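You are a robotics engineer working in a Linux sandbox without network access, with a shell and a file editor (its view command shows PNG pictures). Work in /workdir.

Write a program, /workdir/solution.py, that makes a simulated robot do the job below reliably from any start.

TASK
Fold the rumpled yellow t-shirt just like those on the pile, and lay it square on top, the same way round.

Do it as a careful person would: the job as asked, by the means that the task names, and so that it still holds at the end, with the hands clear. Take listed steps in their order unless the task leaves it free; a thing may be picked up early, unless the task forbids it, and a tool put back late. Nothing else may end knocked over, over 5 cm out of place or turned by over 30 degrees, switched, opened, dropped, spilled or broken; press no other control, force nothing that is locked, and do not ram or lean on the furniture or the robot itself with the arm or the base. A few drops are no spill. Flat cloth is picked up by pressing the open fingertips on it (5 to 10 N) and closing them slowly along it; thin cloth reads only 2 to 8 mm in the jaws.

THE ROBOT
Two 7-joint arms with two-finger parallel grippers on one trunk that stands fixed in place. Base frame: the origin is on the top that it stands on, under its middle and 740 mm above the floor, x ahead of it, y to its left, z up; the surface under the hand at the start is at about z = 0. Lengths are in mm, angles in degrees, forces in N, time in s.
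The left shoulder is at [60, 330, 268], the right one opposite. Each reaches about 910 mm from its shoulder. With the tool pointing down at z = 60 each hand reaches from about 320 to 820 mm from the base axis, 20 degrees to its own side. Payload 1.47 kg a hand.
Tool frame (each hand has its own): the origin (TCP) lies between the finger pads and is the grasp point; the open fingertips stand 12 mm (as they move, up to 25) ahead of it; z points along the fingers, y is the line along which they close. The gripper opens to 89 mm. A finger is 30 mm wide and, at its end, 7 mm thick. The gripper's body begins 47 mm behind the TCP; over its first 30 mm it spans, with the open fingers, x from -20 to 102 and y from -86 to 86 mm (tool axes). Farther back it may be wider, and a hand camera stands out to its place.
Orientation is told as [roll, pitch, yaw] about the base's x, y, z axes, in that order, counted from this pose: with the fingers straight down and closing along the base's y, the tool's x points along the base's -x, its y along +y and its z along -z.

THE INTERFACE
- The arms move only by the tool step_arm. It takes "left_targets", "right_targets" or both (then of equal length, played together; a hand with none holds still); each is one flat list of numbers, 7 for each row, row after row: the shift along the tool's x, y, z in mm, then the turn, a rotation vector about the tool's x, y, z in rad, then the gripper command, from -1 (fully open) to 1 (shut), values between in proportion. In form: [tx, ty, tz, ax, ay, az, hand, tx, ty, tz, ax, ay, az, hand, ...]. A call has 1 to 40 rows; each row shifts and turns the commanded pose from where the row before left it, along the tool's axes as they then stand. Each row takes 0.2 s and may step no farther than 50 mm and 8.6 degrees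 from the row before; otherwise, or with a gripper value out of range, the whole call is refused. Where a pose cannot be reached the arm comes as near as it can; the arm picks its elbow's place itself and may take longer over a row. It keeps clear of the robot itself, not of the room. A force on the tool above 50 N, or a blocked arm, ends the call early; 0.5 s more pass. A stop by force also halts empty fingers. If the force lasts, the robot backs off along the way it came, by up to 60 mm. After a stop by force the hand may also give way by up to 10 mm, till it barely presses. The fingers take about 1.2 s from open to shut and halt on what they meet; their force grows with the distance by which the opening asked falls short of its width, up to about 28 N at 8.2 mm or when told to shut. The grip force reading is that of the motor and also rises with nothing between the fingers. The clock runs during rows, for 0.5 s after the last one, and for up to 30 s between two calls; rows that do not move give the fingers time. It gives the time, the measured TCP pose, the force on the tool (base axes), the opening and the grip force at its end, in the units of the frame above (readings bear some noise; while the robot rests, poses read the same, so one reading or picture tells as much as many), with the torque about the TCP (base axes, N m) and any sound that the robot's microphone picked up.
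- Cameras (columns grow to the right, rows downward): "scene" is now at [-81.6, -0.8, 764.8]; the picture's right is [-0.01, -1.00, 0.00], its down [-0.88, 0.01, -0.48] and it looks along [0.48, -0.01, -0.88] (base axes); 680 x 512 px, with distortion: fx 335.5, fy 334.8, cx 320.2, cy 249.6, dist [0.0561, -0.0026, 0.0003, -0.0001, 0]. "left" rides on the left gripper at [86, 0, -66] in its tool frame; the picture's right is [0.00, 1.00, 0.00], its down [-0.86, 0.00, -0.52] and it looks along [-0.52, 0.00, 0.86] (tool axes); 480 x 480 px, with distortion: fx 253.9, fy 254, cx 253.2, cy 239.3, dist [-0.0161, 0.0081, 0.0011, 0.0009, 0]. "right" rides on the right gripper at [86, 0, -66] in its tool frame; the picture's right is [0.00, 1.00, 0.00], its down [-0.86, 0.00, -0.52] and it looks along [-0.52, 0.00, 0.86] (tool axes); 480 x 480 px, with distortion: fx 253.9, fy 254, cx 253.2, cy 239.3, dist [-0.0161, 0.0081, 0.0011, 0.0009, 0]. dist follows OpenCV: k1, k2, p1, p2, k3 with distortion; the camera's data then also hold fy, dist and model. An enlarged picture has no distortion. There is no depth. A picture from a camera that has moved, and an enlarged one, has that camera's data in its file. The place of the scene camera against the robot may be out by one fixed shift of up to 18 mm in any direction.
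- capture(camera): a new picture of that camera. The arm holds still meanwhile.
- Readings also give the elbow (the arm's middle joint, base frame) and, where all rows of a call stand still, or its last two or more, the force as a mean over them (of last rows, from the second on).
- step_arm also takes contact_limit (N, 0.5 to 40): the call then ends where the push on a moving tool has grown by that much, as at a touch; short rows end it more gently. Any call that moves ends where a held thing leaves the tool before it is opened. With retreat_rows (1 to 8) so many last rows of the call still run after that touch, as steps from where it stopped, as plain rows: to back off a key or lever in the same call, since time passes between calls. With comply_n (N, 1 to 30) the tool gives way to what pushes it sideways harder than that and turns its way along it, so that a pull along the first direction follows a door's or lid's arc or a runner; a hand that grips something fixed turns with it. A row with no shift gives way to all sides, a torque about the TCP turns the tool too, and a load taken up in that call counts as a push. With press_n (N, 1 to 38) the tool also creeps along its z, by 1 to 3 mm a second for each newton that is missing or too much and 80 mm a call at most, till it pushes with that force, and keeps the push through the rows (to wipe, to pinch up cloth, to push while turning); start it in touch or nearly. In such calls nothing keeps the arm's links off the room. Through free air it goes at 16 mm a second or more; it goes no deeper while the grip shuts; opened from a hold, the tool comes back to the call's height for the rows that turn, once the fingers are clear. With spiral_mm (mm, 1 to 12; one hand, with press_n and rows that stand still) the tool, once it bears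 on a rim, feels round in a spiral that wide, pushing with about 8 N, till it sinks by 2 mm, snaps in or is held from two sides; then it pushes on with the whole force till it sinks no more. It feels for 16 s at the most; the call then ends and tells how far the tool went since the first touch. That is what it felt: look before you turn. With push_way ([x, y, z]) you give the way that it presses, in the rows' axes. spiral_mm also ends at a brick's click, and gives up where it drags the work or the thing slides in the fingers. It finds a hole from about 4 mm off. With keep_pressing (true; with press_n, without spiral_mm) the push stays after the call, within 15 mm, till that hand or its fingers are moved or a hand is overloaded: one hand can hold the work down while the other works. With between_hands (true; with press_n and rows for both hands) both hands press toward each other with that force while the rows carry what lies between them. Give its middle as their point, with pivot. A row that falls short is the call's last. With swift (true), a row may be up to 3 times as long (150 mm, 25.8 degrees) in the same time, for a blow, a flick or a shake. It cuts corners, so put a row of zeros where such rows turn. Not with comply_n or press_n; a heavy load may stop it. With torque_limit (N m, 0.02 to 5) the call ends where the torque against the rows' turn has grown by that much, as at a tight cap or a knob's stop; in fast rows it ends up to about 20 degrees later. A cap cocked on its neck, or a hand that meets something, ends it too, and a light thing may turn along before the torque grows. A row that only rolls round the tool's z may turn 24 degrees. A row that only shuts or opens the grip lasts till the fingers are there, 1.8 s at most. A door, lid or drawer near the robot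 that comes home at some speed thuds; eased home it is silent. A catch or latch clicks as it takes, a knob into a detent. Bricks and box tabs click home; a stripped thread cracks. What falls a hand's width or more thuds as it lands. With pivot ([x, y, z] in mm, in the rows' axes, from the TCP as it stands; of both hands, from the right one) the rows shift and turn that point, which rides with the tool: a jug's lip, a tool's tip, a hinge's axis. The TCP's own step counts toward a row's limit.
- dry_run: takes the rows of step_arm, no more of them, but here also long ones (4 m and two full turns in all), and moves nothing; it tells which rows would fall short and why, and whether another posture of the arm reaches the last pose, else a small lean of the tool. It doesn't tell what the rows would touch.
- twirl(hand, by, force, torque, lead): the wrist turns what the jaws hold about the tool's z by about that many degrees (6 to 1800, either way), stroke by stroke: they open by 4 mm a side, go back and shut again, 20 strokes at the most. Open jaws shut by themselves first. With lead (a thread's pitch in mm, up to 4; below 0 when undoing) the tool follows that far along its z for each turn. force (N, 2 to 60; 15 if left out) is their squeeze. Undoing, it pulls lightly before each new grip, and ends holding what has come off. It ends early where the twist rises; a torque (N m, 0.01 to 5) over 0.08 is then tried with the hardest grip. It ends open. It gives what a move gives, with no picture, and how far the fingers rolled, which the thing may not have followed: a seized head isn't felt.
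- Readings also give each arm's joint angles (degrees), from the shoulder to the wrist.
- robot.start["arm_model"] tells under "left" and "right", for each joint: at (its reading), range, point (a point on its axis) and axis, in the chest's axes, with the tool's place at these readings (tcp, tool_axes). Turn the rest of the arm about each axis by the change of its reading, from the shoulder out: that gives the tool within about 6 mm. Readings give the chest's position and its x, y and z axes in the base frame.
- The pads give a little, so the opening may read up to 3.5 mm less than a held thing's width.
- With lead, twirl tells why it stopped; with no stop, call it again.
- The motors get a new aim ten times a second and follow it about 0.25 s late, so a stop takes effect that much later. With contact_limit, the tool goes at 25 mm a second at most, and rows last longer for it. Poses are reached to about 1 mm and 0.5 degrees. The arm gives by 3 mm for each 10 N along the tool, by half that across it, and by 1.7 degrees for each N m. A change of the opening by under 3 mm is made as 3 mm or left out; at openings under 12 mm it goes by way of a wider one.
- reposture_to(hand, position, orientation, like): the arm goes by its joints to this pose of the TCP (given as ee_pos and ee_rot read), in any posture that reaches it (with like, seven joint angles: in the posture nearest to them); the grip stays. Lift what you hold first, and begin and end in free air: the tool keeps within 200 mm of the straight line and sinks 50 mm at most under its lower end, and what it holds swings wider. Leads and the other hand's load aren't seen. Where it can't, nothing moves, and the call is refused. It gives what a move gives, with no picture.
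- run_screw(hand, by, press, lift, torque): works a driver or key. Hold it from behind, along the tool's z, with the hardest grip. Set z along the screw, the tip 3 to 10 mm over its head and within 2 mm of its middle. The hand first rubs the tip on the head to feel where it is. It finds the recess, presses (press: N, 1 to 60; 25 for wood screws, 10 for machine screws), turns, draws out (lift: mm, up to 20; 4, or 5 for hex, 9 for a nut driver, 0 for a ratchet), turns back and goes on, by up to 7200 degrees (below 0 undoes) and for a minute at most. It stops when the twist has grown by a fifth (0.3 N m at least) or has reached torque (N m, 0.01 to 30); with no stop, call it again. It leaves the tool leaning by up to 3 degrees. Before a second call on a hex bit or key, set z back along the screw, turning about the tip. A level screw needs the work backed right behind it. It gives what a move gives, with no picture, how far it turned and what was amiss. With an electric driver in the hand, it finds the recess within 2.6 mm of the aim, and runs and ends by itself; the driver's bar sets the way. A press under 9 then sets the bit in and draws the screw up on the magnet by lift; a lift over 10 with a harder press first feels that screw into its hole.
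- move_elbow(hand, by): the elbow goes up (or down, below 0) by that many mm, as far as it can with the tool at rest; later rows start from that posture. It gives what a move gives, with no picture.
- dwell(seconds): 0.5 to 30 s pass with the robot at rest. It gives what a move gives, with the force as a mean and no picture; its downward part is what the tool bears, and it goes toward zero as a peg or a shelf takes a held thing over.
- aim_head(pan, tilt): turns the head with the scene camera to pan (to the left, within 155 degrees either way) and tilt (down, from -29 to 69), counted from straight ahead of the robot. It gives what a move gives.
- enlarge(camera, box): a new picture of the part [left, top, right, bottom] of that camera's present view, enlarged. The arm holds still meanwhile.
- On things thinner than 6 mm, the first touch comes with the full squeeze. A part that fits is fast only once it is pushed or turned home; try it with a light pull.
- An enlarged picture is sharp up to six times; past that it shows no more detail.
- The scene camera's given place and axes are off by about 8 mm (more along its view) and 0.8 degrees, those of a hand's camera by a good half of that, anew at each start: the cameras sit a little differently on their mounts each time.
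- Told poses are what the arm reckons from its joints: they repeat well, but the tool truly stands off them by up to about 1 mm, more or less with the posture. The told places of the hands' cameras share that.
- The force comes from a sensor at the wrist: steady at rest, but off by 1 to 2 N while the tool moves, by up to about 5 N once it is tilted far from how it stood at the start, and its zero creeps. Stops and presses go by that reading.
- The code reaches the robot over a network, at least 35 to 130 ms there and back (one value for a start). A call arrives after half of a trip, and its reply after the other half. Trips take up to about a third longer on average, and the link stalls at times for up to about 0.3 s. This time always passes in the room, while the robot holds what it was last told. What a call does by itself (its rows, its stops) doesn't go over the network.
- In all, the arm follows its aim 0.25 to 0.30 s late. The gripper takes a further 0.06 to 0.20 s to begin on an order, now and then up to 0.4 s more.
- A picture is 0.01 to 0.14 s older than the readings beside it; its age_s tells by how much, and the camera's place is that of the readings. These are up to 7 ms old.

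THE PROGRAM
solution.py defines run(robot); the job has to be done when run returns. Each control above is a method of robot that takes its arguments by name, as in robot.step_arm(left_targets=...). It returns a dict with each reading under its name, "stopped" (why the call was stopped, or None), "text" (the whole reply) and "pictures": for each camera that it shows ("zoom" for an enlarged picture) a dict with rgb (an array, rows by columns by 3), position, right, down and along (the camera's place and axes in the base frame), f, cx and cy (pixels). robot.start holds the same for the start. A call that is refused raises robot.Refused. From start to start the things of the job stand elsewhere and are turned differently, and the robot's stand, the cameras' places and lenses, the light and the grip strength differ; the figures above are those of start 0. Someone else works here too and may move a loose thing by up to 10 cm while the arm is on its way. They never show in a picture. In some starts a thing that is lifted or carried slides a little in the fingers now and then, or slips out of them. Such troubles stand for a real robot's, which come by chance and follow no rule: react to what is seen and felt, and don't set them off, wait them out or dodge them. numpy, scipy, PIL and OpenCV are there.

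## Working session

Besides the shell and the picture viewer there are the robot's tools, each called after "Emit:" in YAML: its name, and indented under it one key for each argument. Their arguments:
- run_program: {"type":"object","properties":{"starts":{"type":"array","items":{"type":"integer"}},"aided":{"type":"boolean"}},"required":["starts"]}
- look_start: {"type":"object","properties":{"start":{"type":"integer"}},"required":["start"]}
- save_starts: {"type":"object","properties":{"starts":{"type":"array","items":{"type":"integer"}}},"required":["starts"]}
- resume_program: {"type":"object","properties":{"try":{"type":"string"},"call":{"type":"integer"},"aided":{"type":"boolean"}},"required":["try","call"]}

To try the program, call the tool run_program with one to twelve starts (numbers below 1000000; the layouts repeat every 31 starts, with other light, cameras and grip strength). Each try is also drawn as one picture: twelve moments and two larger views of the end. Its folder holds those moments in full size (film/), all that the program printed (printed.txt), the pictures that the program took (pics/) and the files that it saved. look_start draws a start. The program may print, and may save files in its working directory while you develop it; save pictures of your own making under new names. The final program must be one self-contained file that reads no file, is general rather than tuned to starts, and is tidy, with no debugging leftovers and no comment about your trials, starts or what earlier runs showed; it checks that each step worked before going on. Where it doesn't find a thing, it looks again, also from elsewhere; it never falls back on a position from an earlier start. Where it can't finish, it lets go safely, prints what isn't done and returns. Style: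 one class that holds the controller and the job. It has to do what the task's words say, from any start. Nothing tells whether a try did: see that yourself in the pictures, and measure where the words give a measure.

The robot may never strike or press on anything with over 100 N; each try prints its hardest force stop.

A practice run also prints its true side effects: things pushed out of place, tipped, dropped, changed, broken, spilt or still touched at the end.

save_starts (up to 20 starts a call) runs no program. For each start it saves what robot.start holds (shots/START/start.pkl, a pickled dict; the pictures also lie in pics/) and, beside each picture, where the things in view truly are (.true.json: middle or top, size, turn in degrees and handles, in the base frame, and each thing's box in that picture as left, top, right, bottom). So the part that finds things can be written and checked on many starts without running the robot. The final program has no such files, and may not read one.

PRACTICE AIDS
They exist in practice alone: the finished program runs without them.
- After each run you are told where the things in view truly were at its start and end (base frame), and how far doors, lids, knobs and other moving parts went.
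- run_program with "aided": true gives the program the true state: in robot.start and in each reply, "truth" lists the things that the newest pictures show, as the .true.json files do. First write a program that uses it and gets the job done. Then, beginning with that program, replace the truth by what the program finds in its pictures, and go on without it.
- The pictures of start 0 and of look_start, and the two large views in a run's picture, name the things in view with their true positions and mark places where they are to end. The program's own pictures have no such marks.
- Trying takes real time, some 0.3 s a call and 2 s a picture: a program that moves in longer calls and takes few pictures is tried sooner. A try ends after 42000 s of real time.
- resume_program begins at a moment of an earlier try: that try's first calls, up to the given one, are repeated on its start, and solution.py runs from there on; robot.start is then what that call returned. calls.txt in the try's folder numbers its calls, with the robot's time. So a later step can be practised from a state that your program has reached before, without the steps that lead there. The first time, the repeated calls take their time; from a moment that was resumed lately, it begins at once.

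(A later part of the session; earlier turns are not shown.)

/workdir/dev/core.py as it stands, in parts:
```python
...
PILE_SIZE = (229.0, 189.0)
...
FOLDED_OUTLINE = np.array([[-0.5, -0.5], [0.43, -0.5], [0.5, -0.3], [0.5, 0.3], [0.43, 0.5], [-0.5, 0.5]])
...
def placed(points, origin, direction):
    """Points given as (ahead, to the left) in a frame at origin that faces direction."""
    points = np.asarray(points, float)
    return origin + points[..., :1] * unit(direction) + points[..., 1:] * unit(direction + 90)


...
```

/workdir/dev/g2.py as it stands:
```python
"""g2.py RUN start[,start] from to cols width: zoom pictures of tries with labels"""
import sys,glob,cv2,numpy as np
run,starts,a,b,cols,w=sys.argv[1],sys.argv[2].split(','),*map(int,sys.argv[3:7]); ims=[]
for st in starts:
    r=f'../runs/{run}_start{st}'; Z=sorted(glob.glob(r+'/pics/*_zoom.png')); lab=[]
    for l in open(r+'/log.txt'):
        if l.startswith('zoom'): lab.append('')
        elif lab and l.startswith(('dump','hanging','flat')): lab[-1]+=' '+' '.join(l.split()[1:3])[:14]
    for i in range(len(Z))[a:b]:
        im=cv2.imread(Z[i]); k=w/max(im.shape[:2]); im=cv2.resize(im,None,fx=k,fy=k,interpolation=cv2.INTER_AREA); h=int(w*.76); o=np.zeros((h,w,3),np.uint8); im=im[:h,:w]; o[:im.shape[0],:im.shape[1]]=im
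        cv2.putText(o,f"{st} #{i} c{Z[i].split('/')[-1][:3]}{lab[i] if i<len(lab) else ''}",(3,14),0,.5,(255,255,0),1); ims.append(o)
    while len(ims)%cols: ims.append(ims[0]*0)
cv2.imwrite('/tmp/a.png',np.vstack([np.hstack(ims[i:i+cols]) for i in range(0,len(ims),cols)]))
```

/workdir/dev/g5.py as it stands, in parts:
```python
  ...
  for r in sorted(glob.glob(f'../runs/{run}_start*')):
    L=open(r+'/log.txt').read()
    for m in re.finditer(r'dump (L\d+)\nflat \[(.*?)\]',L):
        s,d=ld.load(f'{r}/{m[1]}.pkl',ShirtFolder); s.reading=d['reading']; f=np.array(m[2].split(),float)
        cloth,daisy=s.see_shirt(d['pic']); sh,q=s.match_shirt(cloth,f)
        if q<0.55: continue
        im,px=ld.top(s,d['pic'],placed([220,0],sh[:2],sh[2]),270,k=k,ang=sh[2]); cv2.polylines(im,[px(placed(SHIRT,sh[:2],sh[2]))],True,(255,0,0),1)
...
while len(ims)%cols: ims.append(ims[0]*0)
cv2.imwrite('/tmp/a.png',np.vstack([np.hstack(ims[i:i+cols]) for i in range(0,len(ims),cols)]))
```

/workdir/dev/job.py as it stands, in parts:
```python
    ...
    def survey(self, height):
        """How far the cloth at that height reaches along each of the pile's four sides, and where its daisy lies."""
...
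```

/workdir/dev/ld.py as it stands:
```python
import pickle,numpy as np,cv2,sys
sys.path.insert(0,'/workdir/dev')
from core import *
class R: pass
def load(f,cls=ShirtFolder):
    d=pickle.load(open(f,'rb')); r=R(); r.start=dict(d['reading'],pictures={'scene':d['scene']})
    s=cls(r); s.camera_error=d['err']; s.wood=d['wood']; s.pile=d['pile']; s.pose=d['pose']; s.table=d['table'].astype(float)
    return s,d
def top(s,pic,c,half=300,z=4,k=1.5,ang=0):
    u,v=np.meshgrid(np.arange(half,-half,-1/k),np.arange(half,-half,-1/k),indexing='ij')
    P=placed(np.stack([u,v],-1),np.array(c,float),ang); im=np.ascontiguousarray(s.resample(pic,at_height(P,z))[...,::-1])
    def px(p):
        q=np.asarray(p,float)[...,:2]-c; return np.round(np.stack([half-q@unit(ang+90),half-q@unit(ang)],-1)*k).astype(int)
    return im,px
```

View /workdir/runs/018_start245/film.png

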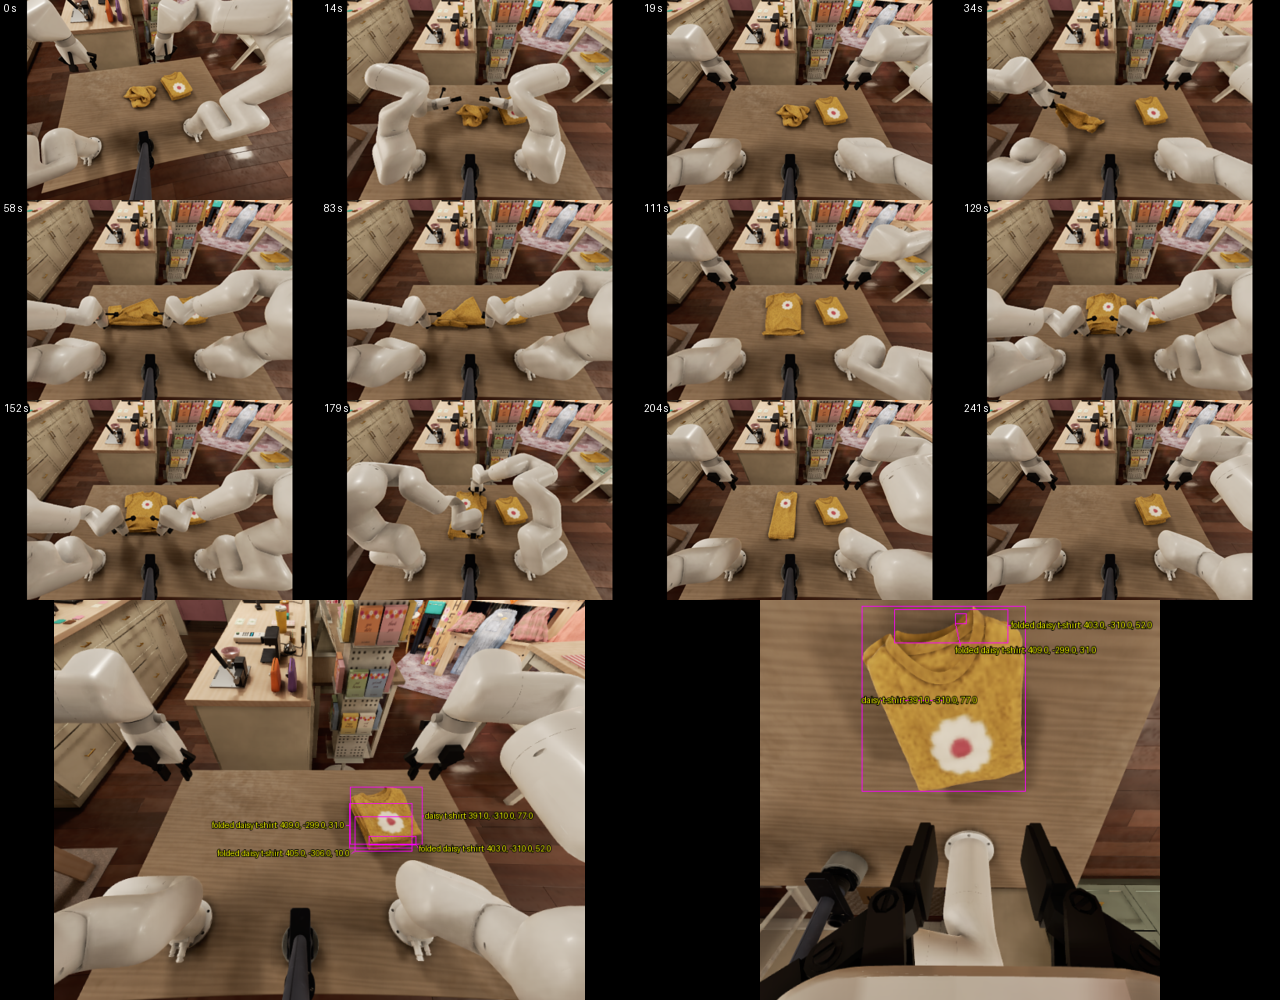

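```bash
cd /workdir/dev; cat > g7.py <<'E'
"""g7.py cols k RUN... : bare / laid surveys from the hand camera"""
import sys,re,glob,pickle,numpy as np,cv2
exec(open('core.py').read()+open('job.py').read())
import ld
cols,k=int(sys.argv[1]),float(sys.argv[2]); ims=[]
for run in sys.argv[3:]:
  for r in sorted(glob.glob(f'../runs/{run}*')):
    L=open(r+'/log.txt').read()
    for m in re.finditer(r'dump (P\d+)\n(?:(?:t=|    ).*\n)*survey.*\n(laid.*)?',L):
        if not m[2]: continue
        s,d=ld.load(f'{r}/{m[1]}.pkl',ShirtFolder); s.camera_error=np.zeros(6)
        im,px=ld.top(s,d['pic'],s.pile[:2],150,z=73,k=k,ang=s.pile[2]); cv2.polylines(im,[px(placed(FOLDED_OUTLINE*PILE_SIZE,s.pile[:2],s.pile[2]))],True,(255,0,0),1)
        cv2.putText(im,r.split('start')[1]+m[1]+' '+re.sub(r'\. *',' ',m[2][5:]),(3,13),0,.42,(255,255,0),1); ims.append(cv2.resize(im,(int(300*k),)*2))
while len(ims)%cols: ims.append(ims[0]*0)
cv2.imwrite('/tmp/a.png',np.vstack([np.hstack(ims[i:i+cols]) for i in range(0,len(ims),cols)]))
E
python g7.py 4 1.3 018; cp /tmp/a.png /tmp/b.png; sed -i 's/if q<0.55: continue/pass/' g5.py; python g5.py 7 0.46 018
```

```text
(no output)
```

View /tmp/b.png

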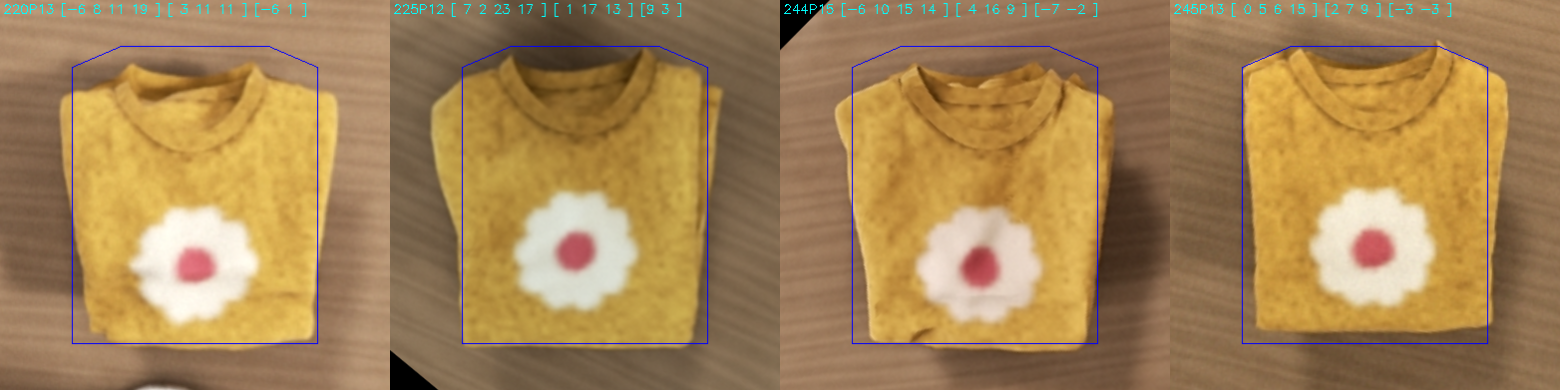

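View /tmp/a.png

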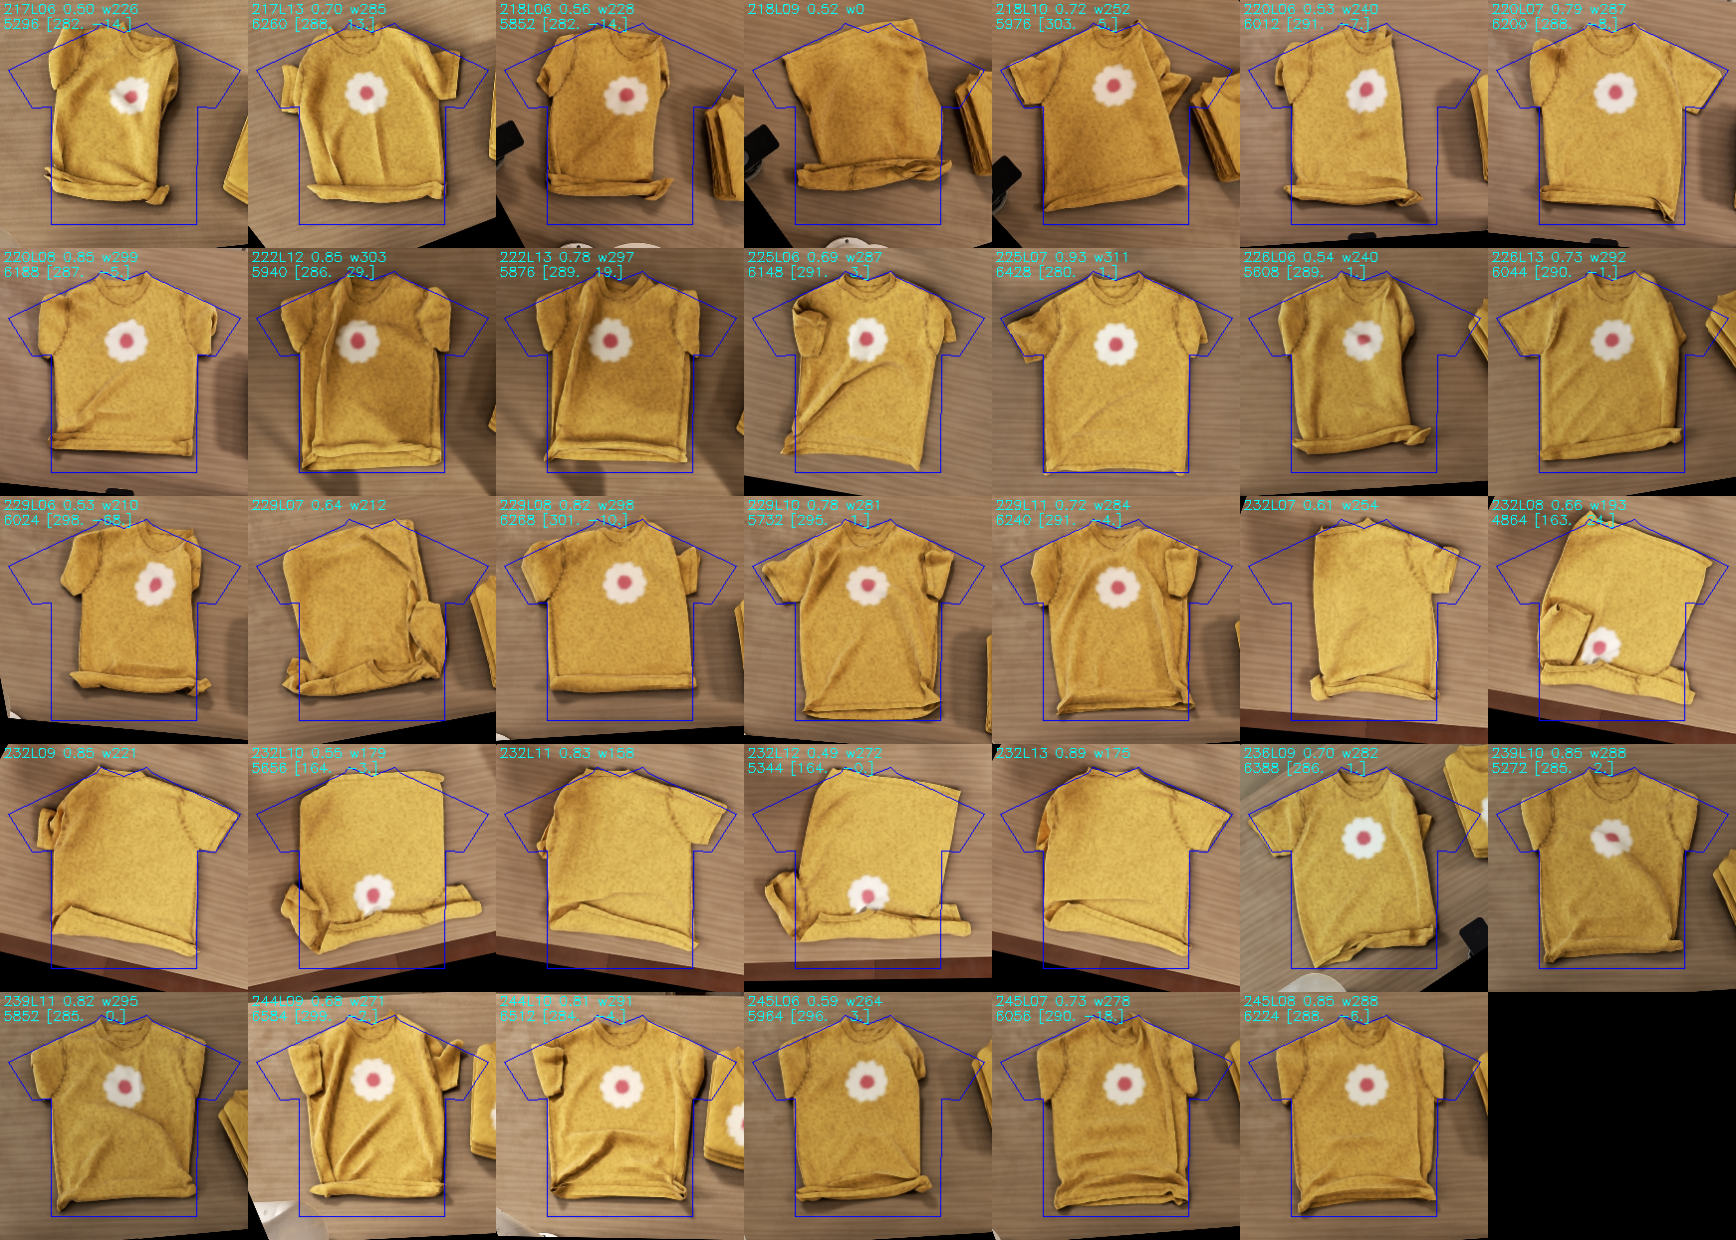

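```bash
cd /workdir/dev; python g2.py 018 217,218,220,226,229,245 6 12 6 300
```

```text
(no output)
```

View /tmp/a.png

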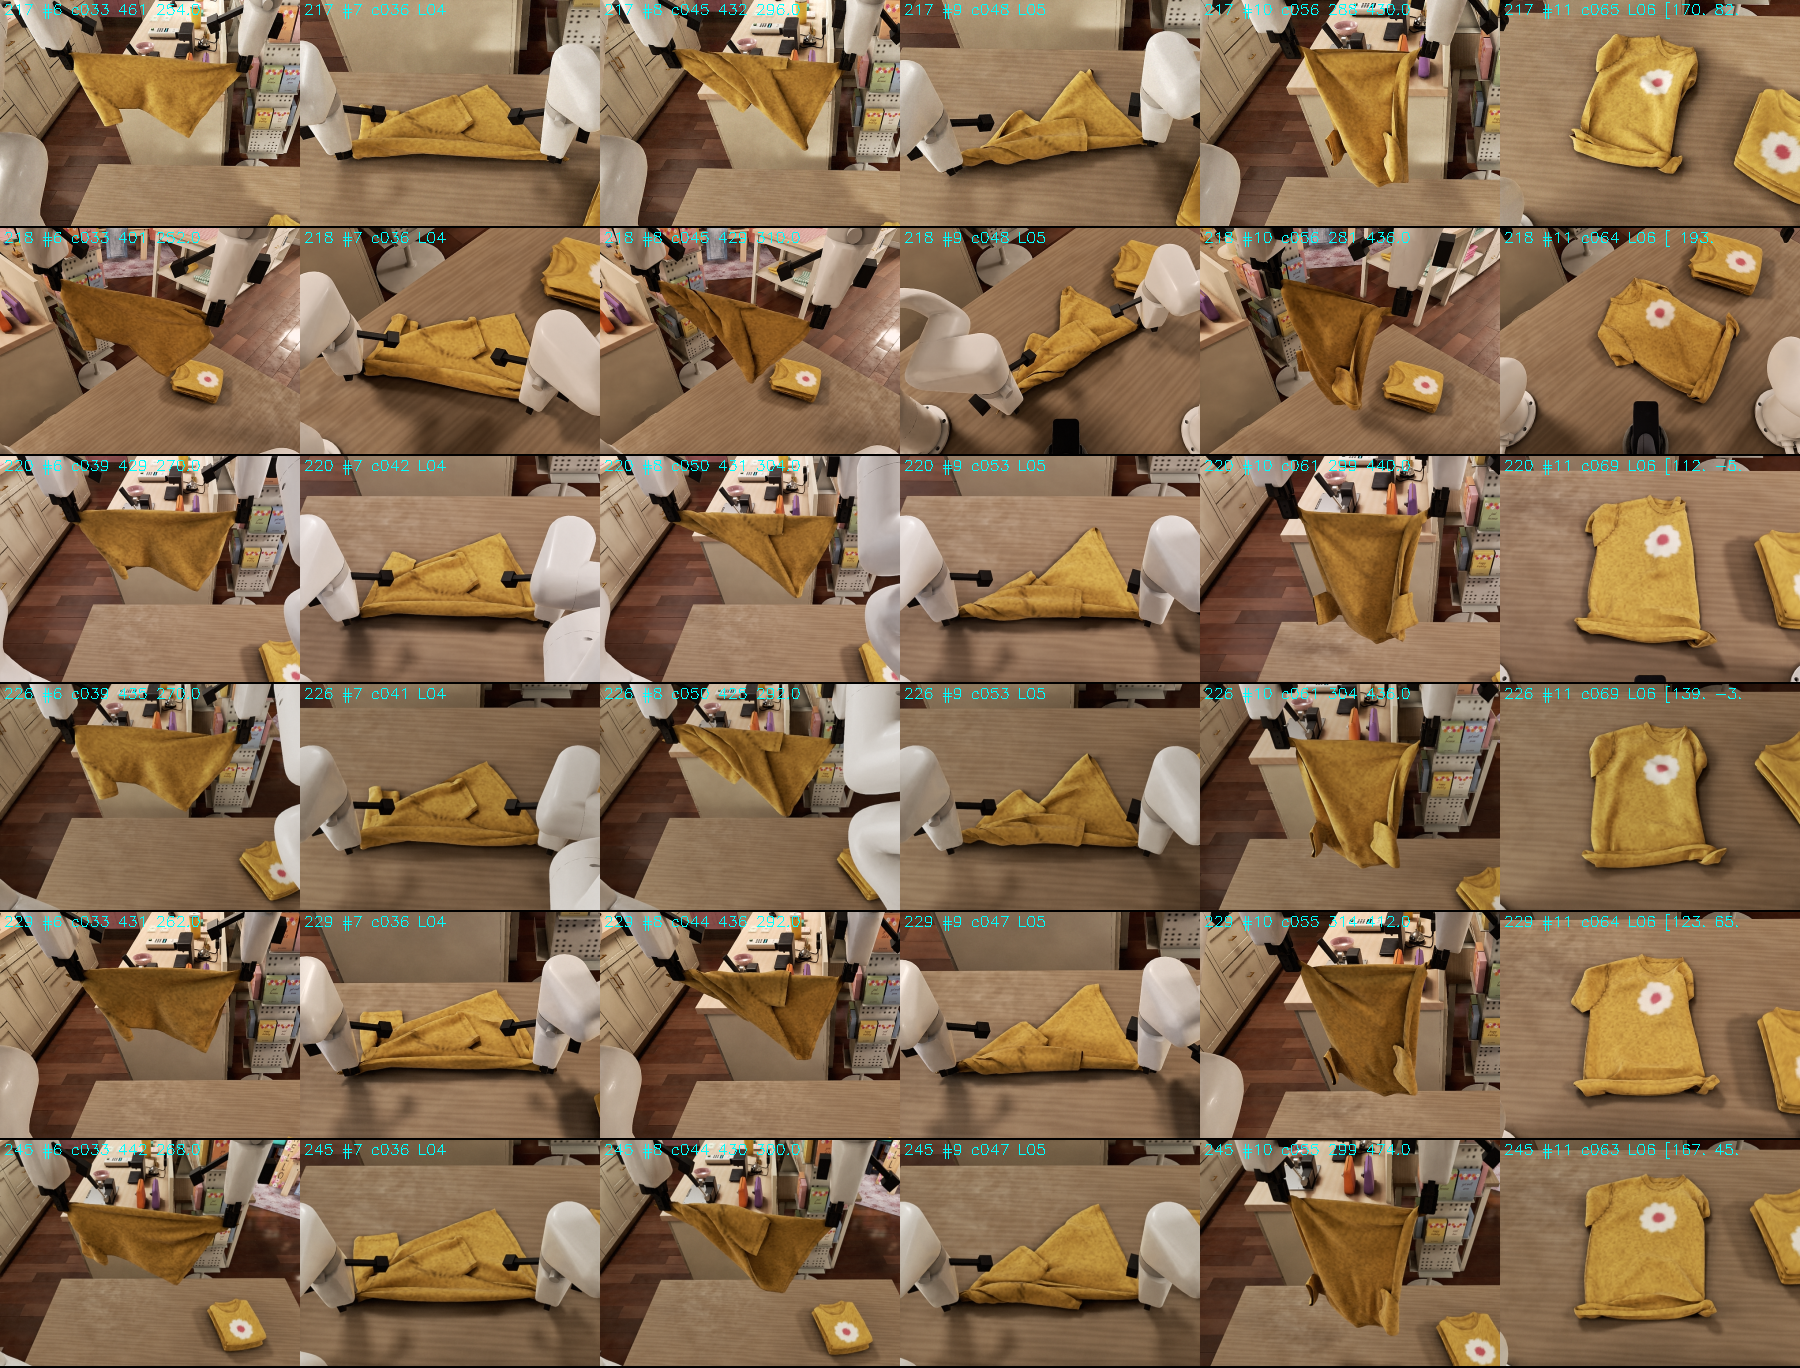

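```bash
cd /workdir/dev; python g2.py 018 222,225,232,236,239,244 6 14 8 225
```

```text
(no output)
```

View /tmp/a.png

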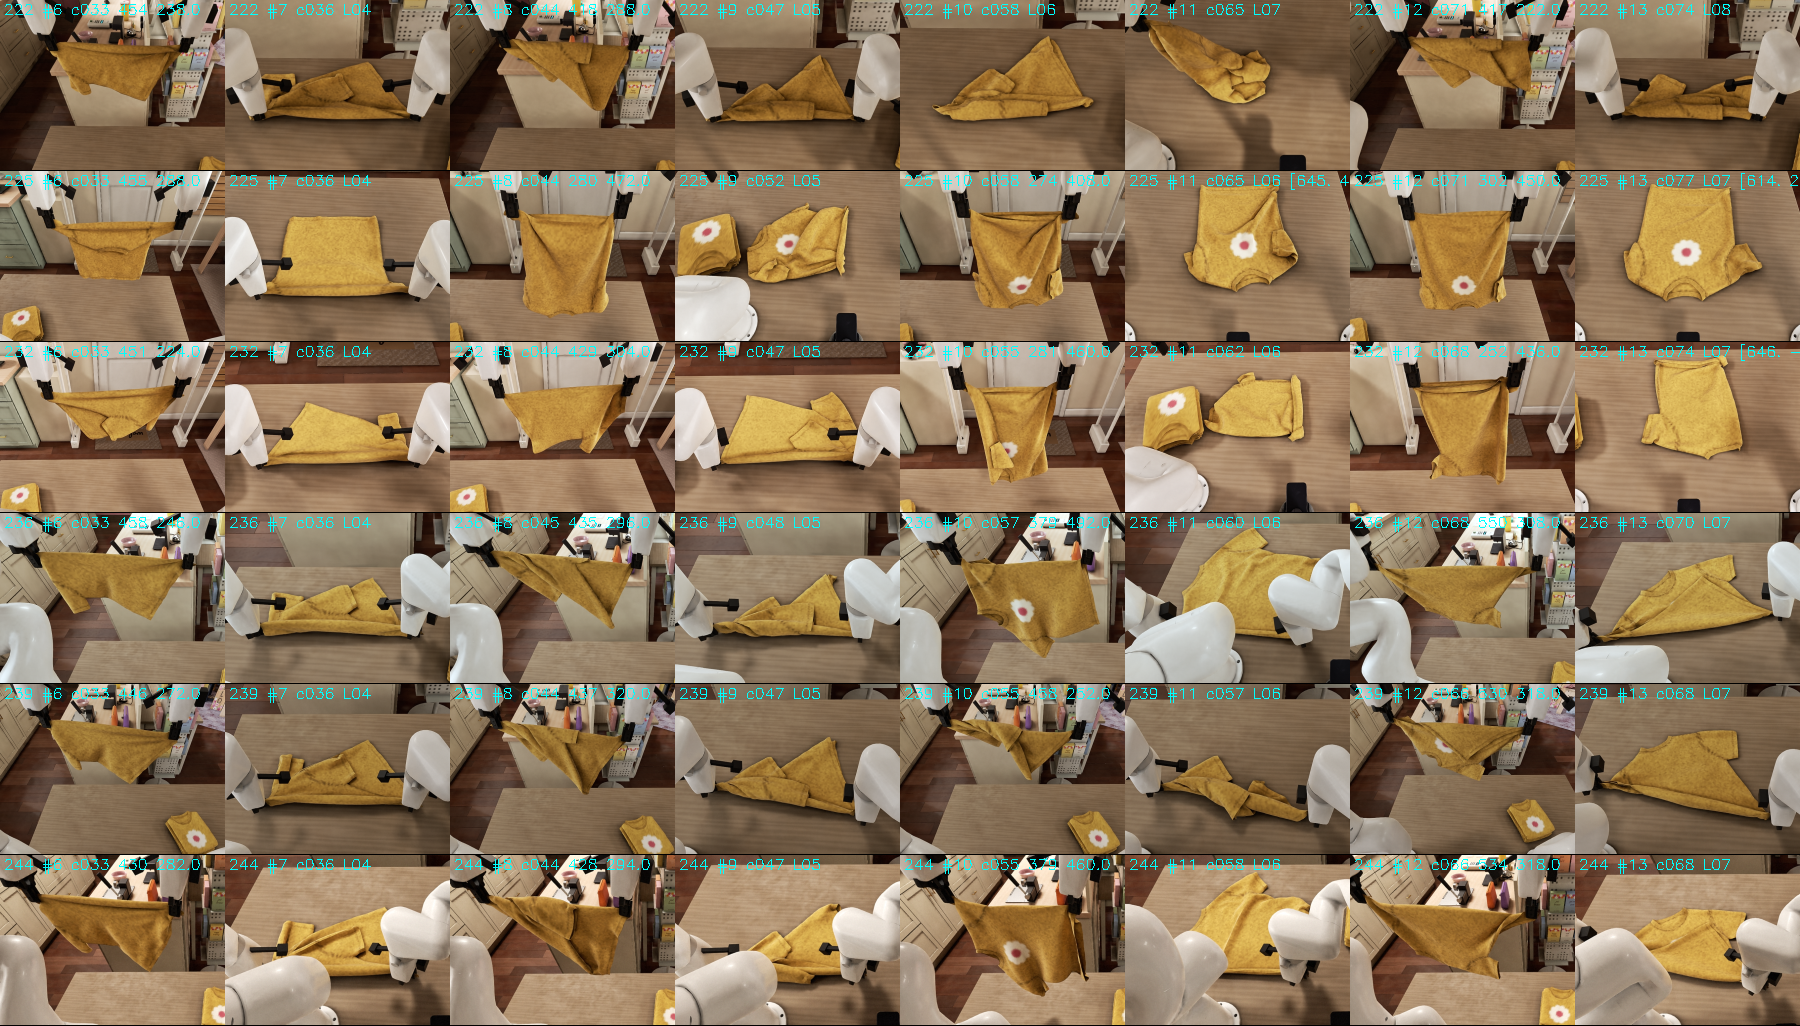

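```bash
cd /workdir/runs; for s in 217 218 220 222 226 229 232 236 239 244 245 225; do echo "=== $s"; awk '/^t=/{t=$1} /^(hem\?|take|hanging|place)/{print t,$0} /^flat/{exit}' 018_start$s/log.txt | cut -c1-150 | head -19; done; grep -n -B12 "Starting over" 018_start222/log.txt | cut -c1-420
```

```text
=== 217
t=18.2 place [376. 156.   0.] 246 [ 50. 136.  43.  50.  50. 104.  79.]
t=18.2 take {'left': [210.0, 92.0, 30.0, -45.0, -0.0, 0.0, 50.0]} 16
t=26.9 place [304.   0.  90.] 0 [ 77. 191.  69.  49. 156.  53. 160.]
t=32.9 take {'right': [339.0, 99.0, 30.0, 112.0, 0.0, -0.0, 50.0]} 38
t=48.3 hanging 461 254.0 7.787599563598633
t=48.3 place [436. 108.   0.] 135 [ 46. 194.  41.  46.  46. 104.  85.]
t=55.3 take {'right': [634.0, 37.0, 30.0, -12.0, 0.0, -0.0, 50.0]} 42
t=72.9 hanging 432 296.0 9.0
t=72.9 place [376. 108.  10.] 167 [ 44. 103.  45.  90.  46. 139.  62.]
t=78.2 hem? [624.  38.] [ 411. -103.] [0.89 0.71 0.69]
t=79.9 take {'left': [606.0, 47.0, 30.0, -27.0, 0.0, -0.0, 50.0]} 52
t=91.8 hanging 288 430.0 13.0
t=91.8 place [232. 120. -16.] 320 [ 38.  54. 245.  49.  73.  78.  47.  43. 127.  58.]
=== 218
t=17.7 place [196.  96. -20.] 2857 [ 35.  43.   4.  37.  18. 169. 229.]
t=17.7 take {'left': [100.0, 69.0, 31.0, -30.0, -0.0, 0.0, 50.0]} 441
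t=27.1 place [304.   0.  90.] 0 [ 77. 191.  69.  49. 156.  53. 160.]
t=33.4 take {'right': [312.0, 96.0, 30.0, 74.0, -0.0, -0.0, 50.0]} 35
t=46.4 hanging 401 252.0 9.0
t=46.4 place [232.  84. -10.] 267 [ 45.  37.  58.  46.  36. 204. 230.]
t=54.2 take {'right': [396.0, -62.0, 31.0, 149.0, 0.0, -0.0, 50.0]} 41
t=71.7 hanging 429 310.0 9.0
t=71.7 place [232. -36.  30.] 2380 [ 25.  14.  21.  61.  70. 205. 117.]
t=78.5 hem? [476. -10.] [ 337. -218.] [1.05 0.27 0.24]
t=80.2 take {'left': [456.0, -12.0, 30.0, 5.0, 0.0, 0.0, 50.0]} 41
t=93.1 hanging 281 436.0 11.0
t=93.1 place [ 208. -204.   56.] 8077 [ 21.  31. 220.   4.  -5. 152.  39.  16.  82.  37.]
=== 220
t=23.7 place [280.  96.   0.] 93 [ 89.  45.  44.  92.  89. 164. 146.]
t=23.7 take {'left': [261.0, 101.0, 30.0, -56.0, -0.0, 0.0, 50.0]} 17
t=33.5 place [304.   0.  90.] 0 [107. 191.  69.  49. 156.  53. 160.]
t=39.4 take {'right': [332.0, 85.0, 30.0, 101.0, 0.0, -0.0, 50.0]} 37
t=52.7 hanging 429 270.0 7.787599563598633
t=52.7 place [280.  72.   0.] 52 [ 91.  49.  46. 131. 129. 187. 168.]
t=60.8 take {'right': [489.0, -36.0, 30.0, -21.0, 0.0, -0.0, 50.0]} 40
t=74.1 hanging 431 304.0 4.599999904632568
t=74.1 place [280.  72.   0.] 52 [ 89.  49.  44.  97.  95. 167. 149.]
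t=81.2 hem? [528. -32.] [ 278. -143.] [0.32 0.35 0.59]
t=83.2 take {'left': [508.0, -28.0, 30.0, -12.0, 0.0, -0.0, 50.0]} 56
t=95.7 hanging 299 440.0 9.0
t=95.7 place [172.   0.   0.] 393 [ 37.  52. 264.  54.  60. 127.  32.  60. 127.  32.]
=== 222
t=18.4 place [376.  84.   0.] 72 [ 48. 141.  44.  48.  48. 106.  93.]
t=18.4 take {'left': [275.0, 53.0, 30.0, -35.0, -0.0, 0.0, 50.0]} 15
t=27.2 place [304.   0.  90.] 0 [107. 191.  69.  49. 156.  53. 160.]
t=35.0 take {'right': [277.0, 82.0, 30.0, 108.0, 0.0, -0.0, 50.0]} 37
t=50.9 hanging 454 238.0 9.0
t=50.9 place [448.  36.   0.] 14 [ 46. 219.  44.  46.  46. 103.  96.]
t=58.3 take {'right': [656.0, -52.0, 31.0, -20.0, 0.0, -0.0, 50.0]} 40
t=71.1 hanging 418 288.0 9.0
t=71.1 place [400.  48.   0.] 23 [ 46. 173.  48.  46.  46. 103.  92.]
t=76.7 hem? [660. -54.] [ 400. -160.] [0.1  0.66 0.85]
t=78.6 take {'left': [640.0, -51.0, 30.0, -9.0, 0.0, -0.0, 50.0]} 54
t=83.7 take {'left': [389.0, 247.0, 30.0, -113.0, 0.0, 0.0, 50.0]} 27
t=108.8 place [304.   0.  90.] 0 [107. 191.  69.  49. 156.  53. 160.]
t=115.0 take {'right': [322.0, 82.0, 30.0, 105.0, 0.0, -0.0, 50.0]} 37
t=129.3 hanging 417 222.0 3.3937997817993164
t=129.3 place [448.  24.   0.] 6 [ 46. 224.  49.  46.  46. 101.  95.]
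t=136.6 take {'left': [600.0, 115.0, 30.0, 18.0, 0.0, 0.0, 50.0]} 38
t=149.1 hanging 392 408.0 31.0
t=149.1 place [280.  84.   0.] 71 [ 46.  51.  48.  46.  46. 104.  84.]
=== 226
t=24.4 place [280.  60.   0.] 36 [ 80.  47.  48. 145. 132. 164. 152.]
t=24.4 take {'left': [352.0, 92.0, 31.0, -60.0, -0.0, 0.0, 50.0]} 17
t=33.9 place [304.   0.  90.] 0 [107. 191.  69.  49. 156.  53. 160.]
t=41.3 take {'right': [332.0, 106.0, 31.0, 106.0, 0.0, -0.0, 50.0]} 37
t=54.9 hanging 435 270.0 9.0
t=54.9 place [268.  36.   0.] 13 [ 81.  46.  50. 197.  99. 192. 182.]
t=61.5 take {'right': [474.0, -45.0, 30.0, -18.0, 0.0, -0.0, 50.0]} 38
t=73.5 hanging 425 292.0 11.0
t=73.5 place [268.  24.   0.] 6 [ 71.  53.  45. 175.  98. 177. 171.]
t=80.8 hem? [524. -70.] [ 266. -184.] [0.05 0.57 0.9 ]
t=83.2 take {'left': [504.0, -68.0, 31.0, -6.0, 0.0, -0.0, 50.0]} 56
t=95.3 hanging 304 436.0 10.199999809265137
t=95.3 place [196.  12.   0.] 1 [ 51.  48. 232. 123.  65. 116.  51.  83. 111.  59.]
=== 229
t=18.4 place [376. 132.   0.] 174 [ 50. 144.  47.  50.  50. 106.  84.]
t=18.4 take {'left': [417.0, 105.0, 31.0, -78.0, -0.0, 0.0, 50.0]} 18
t=27.2 place [304.   0.  90.] 0 [107. 191.  69.  49. 156.  53. 160.]
t=33.3 take {'right': [300.0, 69.0, 30.0, 100.0, 0.0, -0.0, 50.0]} 37
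t=47.4 hanging 431 262.0 8.993799209594727
t=47.4 place [424.  84.   0.] 71 [ 50. 190.  44.  50.  50. 106.  89.]
t=54.7 take {'right': [646.0, -10.0, 30.0, -21.0, 0.0, -0.0, 50.0]} 41
t=71.7 hanging 436 292.0 4.599999904632568
t=71.7 place [388. 108.   0.] 117 [ 56. 153.  47.  56.  56. 110.  88.]
t=77.2 hem? [646.   6.] [ 388. -109.] [0.03 0.32 0.38]
t=79.2 take {'left': [629.0, 16.0, 30.0, -30.0, 0.0, -0.0, 50.0]} 54
t=91.8 hanging 314 412.0 5.0
t=91.8 place [196.  36.   0.] 13 [ 70.  86. 325.  51.  47. 119.  47.  58. 107.  52.]
=== 232
t=17.0 place [292. -24.   0.] 6 [ 78.  45.  66.  78.  78. 150. 154.]
t=17.0 take {'right': [248.0, -31.0, 31.0, 101.0, 0.0, -0.0, 50.0]} 19
t=26.4 place [304.   0. -90.] 0 [107. 191.  69.  49. 156.  53. 160.]
t=32.3 take {'left': [271.0, -98.0, 31.0, -76.0, -0.0, 0.0, 50.0]} 35
t=47.6 hanging 451 224.0 9.393799781799316
t=47.6 place [328.   0.   0.] 0 [ 92.  47. 112. 112. 112. 171. 171.]
t=55.2 take {'left': [533.0, 96.0, 30.0, 26.0, 0.0, 0.0, 50.0]} 38
t=68.1 hanging 429 304.0 16.575199127197266
t=68.1 place [292.   0.   0.] 0 [ 84.  47.  84.  84.  84. 153. 153.]
t=73.7 hem? [546. 142.] [292. 211.] [0.65 0.42 0.3 ]
t=75.3 take {'right': [530.0, 130.0, 30.0, 38.0, 0.0, 0.0, 50.0]} 52
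t=87.9 hanging 281 460.0 22.17519760131836
t=87.9 place [364.   0.  90.] 0 [114.  66.  66.  56. 122.  57. 122.  56. 180.  61.  60.]
t=87.9 place [364.   0. -90.] 0 [114. 141.  66. 122.  56.  57.  56. 122. 180.  60.  61.]
t=100.6 take {'left': [492.0, 13.0, 30.0, -45.0, 0.0, -0.0, 50.0], 'right': [256.0, -7.0, 31.0, 45.0, -0.0, -0.0, 50.0]} 41
t=114.0 hanging 252 436.0 7.393799781799316
t=114.0 place [592.   0. 180.] 18 [ 58.  61.  47. 116.  52.  42.  45.  52.  42.  45.]
=== 236
t=18.4 place [280. 252.   0.] 637 [ 48.  90.  43.  48.  48. 150. 105.]
t=18.4 take {'left': [129.0, 131.0, 30.0, -55.0, -0.0, 0.0, 50.0]} 62
t=27.5 place [376.   0.  90.] 0 [ 48. 262. 130. 121. 150.  61. 160.]
t=34.1 take {'right': [391.0, 94.0, 30.0, 108.0, 0.0, -0.0, 50.0]} 37
t=49.4 hanging 458 246.0 5.0
t=49.4 place [340. 216.   0.] 485 [ 52. 127.  41.  52.  52. 159. 115.]
t=57.2 take {'right': [524.0, 137.0, 30.0, -17.0, 0.0, -0.0, 50.0]} 46
t=75.0 hanging 435 296.0 9.0
t=75.0 place [292. 228.   0.] 520 [ 50.  84.  45.  50.  50. 158. 107.]
t=82.5 take {'left': [396.0, 299.0, 30.0, -13.0, 0.0, -0.0, 50.0]} 57
t=97.3 hanging 379 492.0 36.5751953125
t=97.3 place [160. 300.   0.] 3662 [ 20.  14.  22.  28.  28. 139.  62.]
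t=105.6 take {'left': [549.0, 349.0, 30.0, -12.0, 0.0, -0.0, 50.0]} 107
t=119.1 hanging 550 308.0 5.0
t=119.1 place [256. 264.  10.] 854 [ 46.  48.  35. 106.  50. 170.  85.]
t=127.2 take {'right': [514.0, 188.0, 31.0, -31.0, 0.0, -0.0, 50.0]} 40
t=159.3 hanging 547 342.0 5.0
t=159.3 place [220. 276.  10.] 999 [ 50.  36.  34. 104.  52. 166.  79.]
t=165.1 hem? [538. 206.] [450. 504.] [0.09 0.41 0.1 ]
=== 239
t=16.5 place [244.  96. -10.] 142 [ 65.  51.  47. 110. 122. 162. 202.]
t=16.5 take {'left': [185.0, 113.0, 31.0, -57.0, -0.0, 0.0, 50.0]} 17
t=25.3 place [304.   0.  90.] 0 [107. 191.  69.  49. 156.  53. 160.]
t=31.4 take {'right': [316.0, 81.0, 30.0, 94.0, 0.0, -0.0, 50.0]} 37
t=46.0 hanging 446 272.0 6.19379997253418
t=46.0 place [280. 108.   0.] 117 [ 91.  45.  46. 134. 134. 187. 161.]
t=53.3 take {'right': [498.0, 28.0, 31.0, -14.0, 0.0, -0.0, 50.0]} 42
t=65.2 hanging 437 320.0 9.0
t=65.2 place [244.  72. -10.] 114 [ 59.  51.  41. 104. 121. 155. 196.]
t=70.9 hem? [472. -68.] [ 208. -141.] [0.32 0.71 1.13]
t=72.5 take {'right': [449.0, -64.0, 31.0, -10.0, 0.0, -0.0, 50.0]} 42
t=85.8 hanging 458 252.0 5.393799781799316
t=85.8 place [244.  84. -10.] 122 [ 74.  50.  44. 170.  90. 196. 233.]
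t=93.0 take {'left': [376.0, 153.0, 30.0, -18.0, 0.0, -0.0, 50.0]} 57
t=108.5 hanging 530 318.0 5.0
t=108.5 place [232. 120. -10.] 194 [ 73.  49.  50. 112. 121. 164. 208.]
t=115.8 take {'right': [463.0, -20.0, 31.0, -51.0, 0.0, -0.0, 50.0]} 43
t=127.8 hanging 499 348.0 6.19379997253418
t=127.8 place [244. 108. -10.] 167 [ 66.  54.  49.  72. 124. 139. 182.]
=== 244
t=17.4 place [244. 312. -10.] 1045 [ 64. 134.  40. 110. 104. 150. 144.]
t=17.4 take {'left': [286.0, 236.0, 30.0, -74.0, -0.0, 0.0, 50.0]} 18
t=27.6 place [496.  72.  90.] 65 [ 41. 383. 100. 179. 241.  45. 156.]
t=34.3 take {'right': [496.0, 158.0, 30.0, 74.0, -0.0, -0.0, 50.0]} 37
t=49.6 hanging 430 282.0 8.993799209594727
t=49.6 place [208. 300.   0.] 903 [ 70.  63.  43. 196.  97. 202. 127.]
t=57.7 take {'right': [431.0, 206.0, 31.0, 144.0, 0.0, -0.0, 50.0]} 46
t=70.5 hanging 428 294.0 4.599999904632568
t=70.5 place [196. 288.   0.] 898 [ 56.  44.  37. 196. 102. 205. 131.]
t=77.7 take {'left': [321.0, 369.0, 31.0, 7.0, 0.0, 0.0, 50.0]} 28
t=90.0 hanging 379 460.0 39.36279296875
t=90.0 place [196. 300.   0.] 1404 [ 40.  35.  39.  40.  28. 118.  45.]
t=98.4 take {'left': [584.0, 332.0, 31.0, -15.0, 0.0, -0.0, 50.0]} 31
t=112.3 hanging 534 318.0 5.0
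t=112.3 place [244. 324. -10.] 1219 [ 57.  96.  34. 100. 100. 135. 149.]
t=119.7 take {'right': [442.0, 154.0, 30.0, 121.0, 0.0, -0.0, 50.0]} 28
t=132.7 hanging 542 346.0 7.787599563598633
t=132.7 place [196. 348.   0.] 1266 [ 60.  62.  38. 144.  70. 146. 107.]
t=138.6 hem? [456. 536.] [504. 236.] [0.13 0.31 0.2 ]
=== 245
t=17.5 place [244.  84. -10.] 122 [ 60.  51.  46. 164.  44. 162. 204.]
t=17.5 take {'left': [390.0, 91.0, 30.0, -79.0, -0.0, 0.0, 50.0]} 18
t=27.7 place [304.   0.  90.] 0 [107. 191.  69.  49. 156.  53. 160.]
t=33.8 take {'right': [313.0, 65.0, 30.0, 113.0, 0.0, -0.0, 50.0]} 38
t=52.4 hanging 442 268.0 9.0
t=52.4 place [280.  96.   0.] 92 [ 94.  45.  49. 192. 114. 189. 165.]
t=59.9 take {'right': [515.0, 9.0, 31.0, -22.0, 0.0, -0.0, 50.0]} 42
t=77.1 hanging 430 300.0 3.3937997817993164
t=77.1 place [280.  84.   0.] 88 [ 86.  47.  41. 160. 111. 170. 149.]
t=82.6 hem? [552. -22.] [ 282. -130.] [0.21 0.18 0.2 ]
t=85.2 take {'left': [533.0, -15.0, 30.0, -21.0, 0.0, -0.0, 50.0]} 56
t=97.4 hanging 299 474.0 9.787599563598633
t=97.4 place [208.  48.   0.] 27 [ 43.  44. 213.  92.  48. 114.  47.  80.  98.  61.]
=== 225
t=17.8 place [268.   0.   0.] 0 [103.  52.  52. 172. 172. 167. 167.]
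t=17.8 take {'left': [229.0, 180.0, 31.0, -6.0, -0.0, 0.0, 50.0]} 14
t=26.5 place [304.   0.  90.] 0 [107.  80.  69.  49. 156.  53. 160.]
t=33.0 take {'right': [262.0, 15.0, 30.0, 65.0, -0.0, -0.0, 50.0]} 35
t=47.5 hanging 455 288.0 5.0
t=47.5 place [256.   0.   0.] 0 [113.  46.  46. 189. 189. 185. 185.]
t=52.5 hem? [ 546. -128.] [528. 172.] [0.23 0.45 0.37]
t=55.0 take {'left': [515.0, 157.0, 30.0, -130.0, 0.0, 0.0, 50.0], 'right': [529.0, -117.0, 31.0, -33.0, 0.0, -0.0, 50.0]} 55
t=71.7 hanging 280 472.0 7.393799781799316
t=71.7 place [364.   0.  90.] 0 [114. 109.  66.  56. 135.  57. 145.  56. 180.  61.  60.]
t=71.7 place [364.   0. -90.] 0 [114. 141.  66. 135.  56.  57.  56. 145. 180.  60.  61.]
t=84.1 take {'left': [493.0, 14.0, 30.0, -45.0, 0.0, -0.0, 50.0], 'right': [238.0, 27.0, 30.0, 45.0, -0.0, -0.0, 50.0]} 41
t=101.6 hanging 274 408.0 33.37519454956055
t=101.6 place [604.   0. 180.] 0 [ 71.  88.  59. 133. 137.  54.  57. 137.  54.  57.]
83-t=76.7 {'swift': True} rows=23 
84-     l [400, 253, 36, -70, 0, 0, 0] at [398.7, 256.9, 35.7] miss 4.0 F [0.6, -3.6, 0.3] w 4.8 14.9 q [102, -22, -96, 152, -42, 33, -27]
85-     r [400, -157, 36, -110, 0, 0, 0] at [400.0, -159.9, 36.7] miss 3.0 F [0.3, 3.7, 0.4] w 3.2 21.9 q [41, 6, -14, 148, 3, 27, 134]
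86-zoom
87-dump L05
88-hem? [660. -54.] [ 400. -160.] [0.1  0.66 0.85]
89-t=78.6  rows=1 
90-     l [399, 257, 36, -70, 0, 0, 45] at [398.4, 257.9, 35.5] miss 1.1 F [0.2, 0.1, -0.3] w 44.8 0.1 q [103, -21, -96, 152, -42, 34, -27]
91-take {'left': [640.0, -51.0, 30.0, -9.0, 0.0, -0.0, 50.0]} 54
92-t=81.3 {'swift': True} rows=9 
93-     l [640, -51, 30, -9, 0, 0, 50] at [620.9, -24.3, 103.2] miss 79.8 F [0.4, 0.4, -0.2] w 50.9 0.1 q [175, -79, -93, 66, -79, 92, 47]
94-   TEXT left hand out of reach, approached as far as the arm can: row 6 (row 6: joint 1 at its end (1 is at the shoulder); short by 32.0 mm and 5.0 degrees) | left joints allow a turn about the tool's z of: [220.0, -120.0]
95:Starting over: a hand did not get to its place.
```

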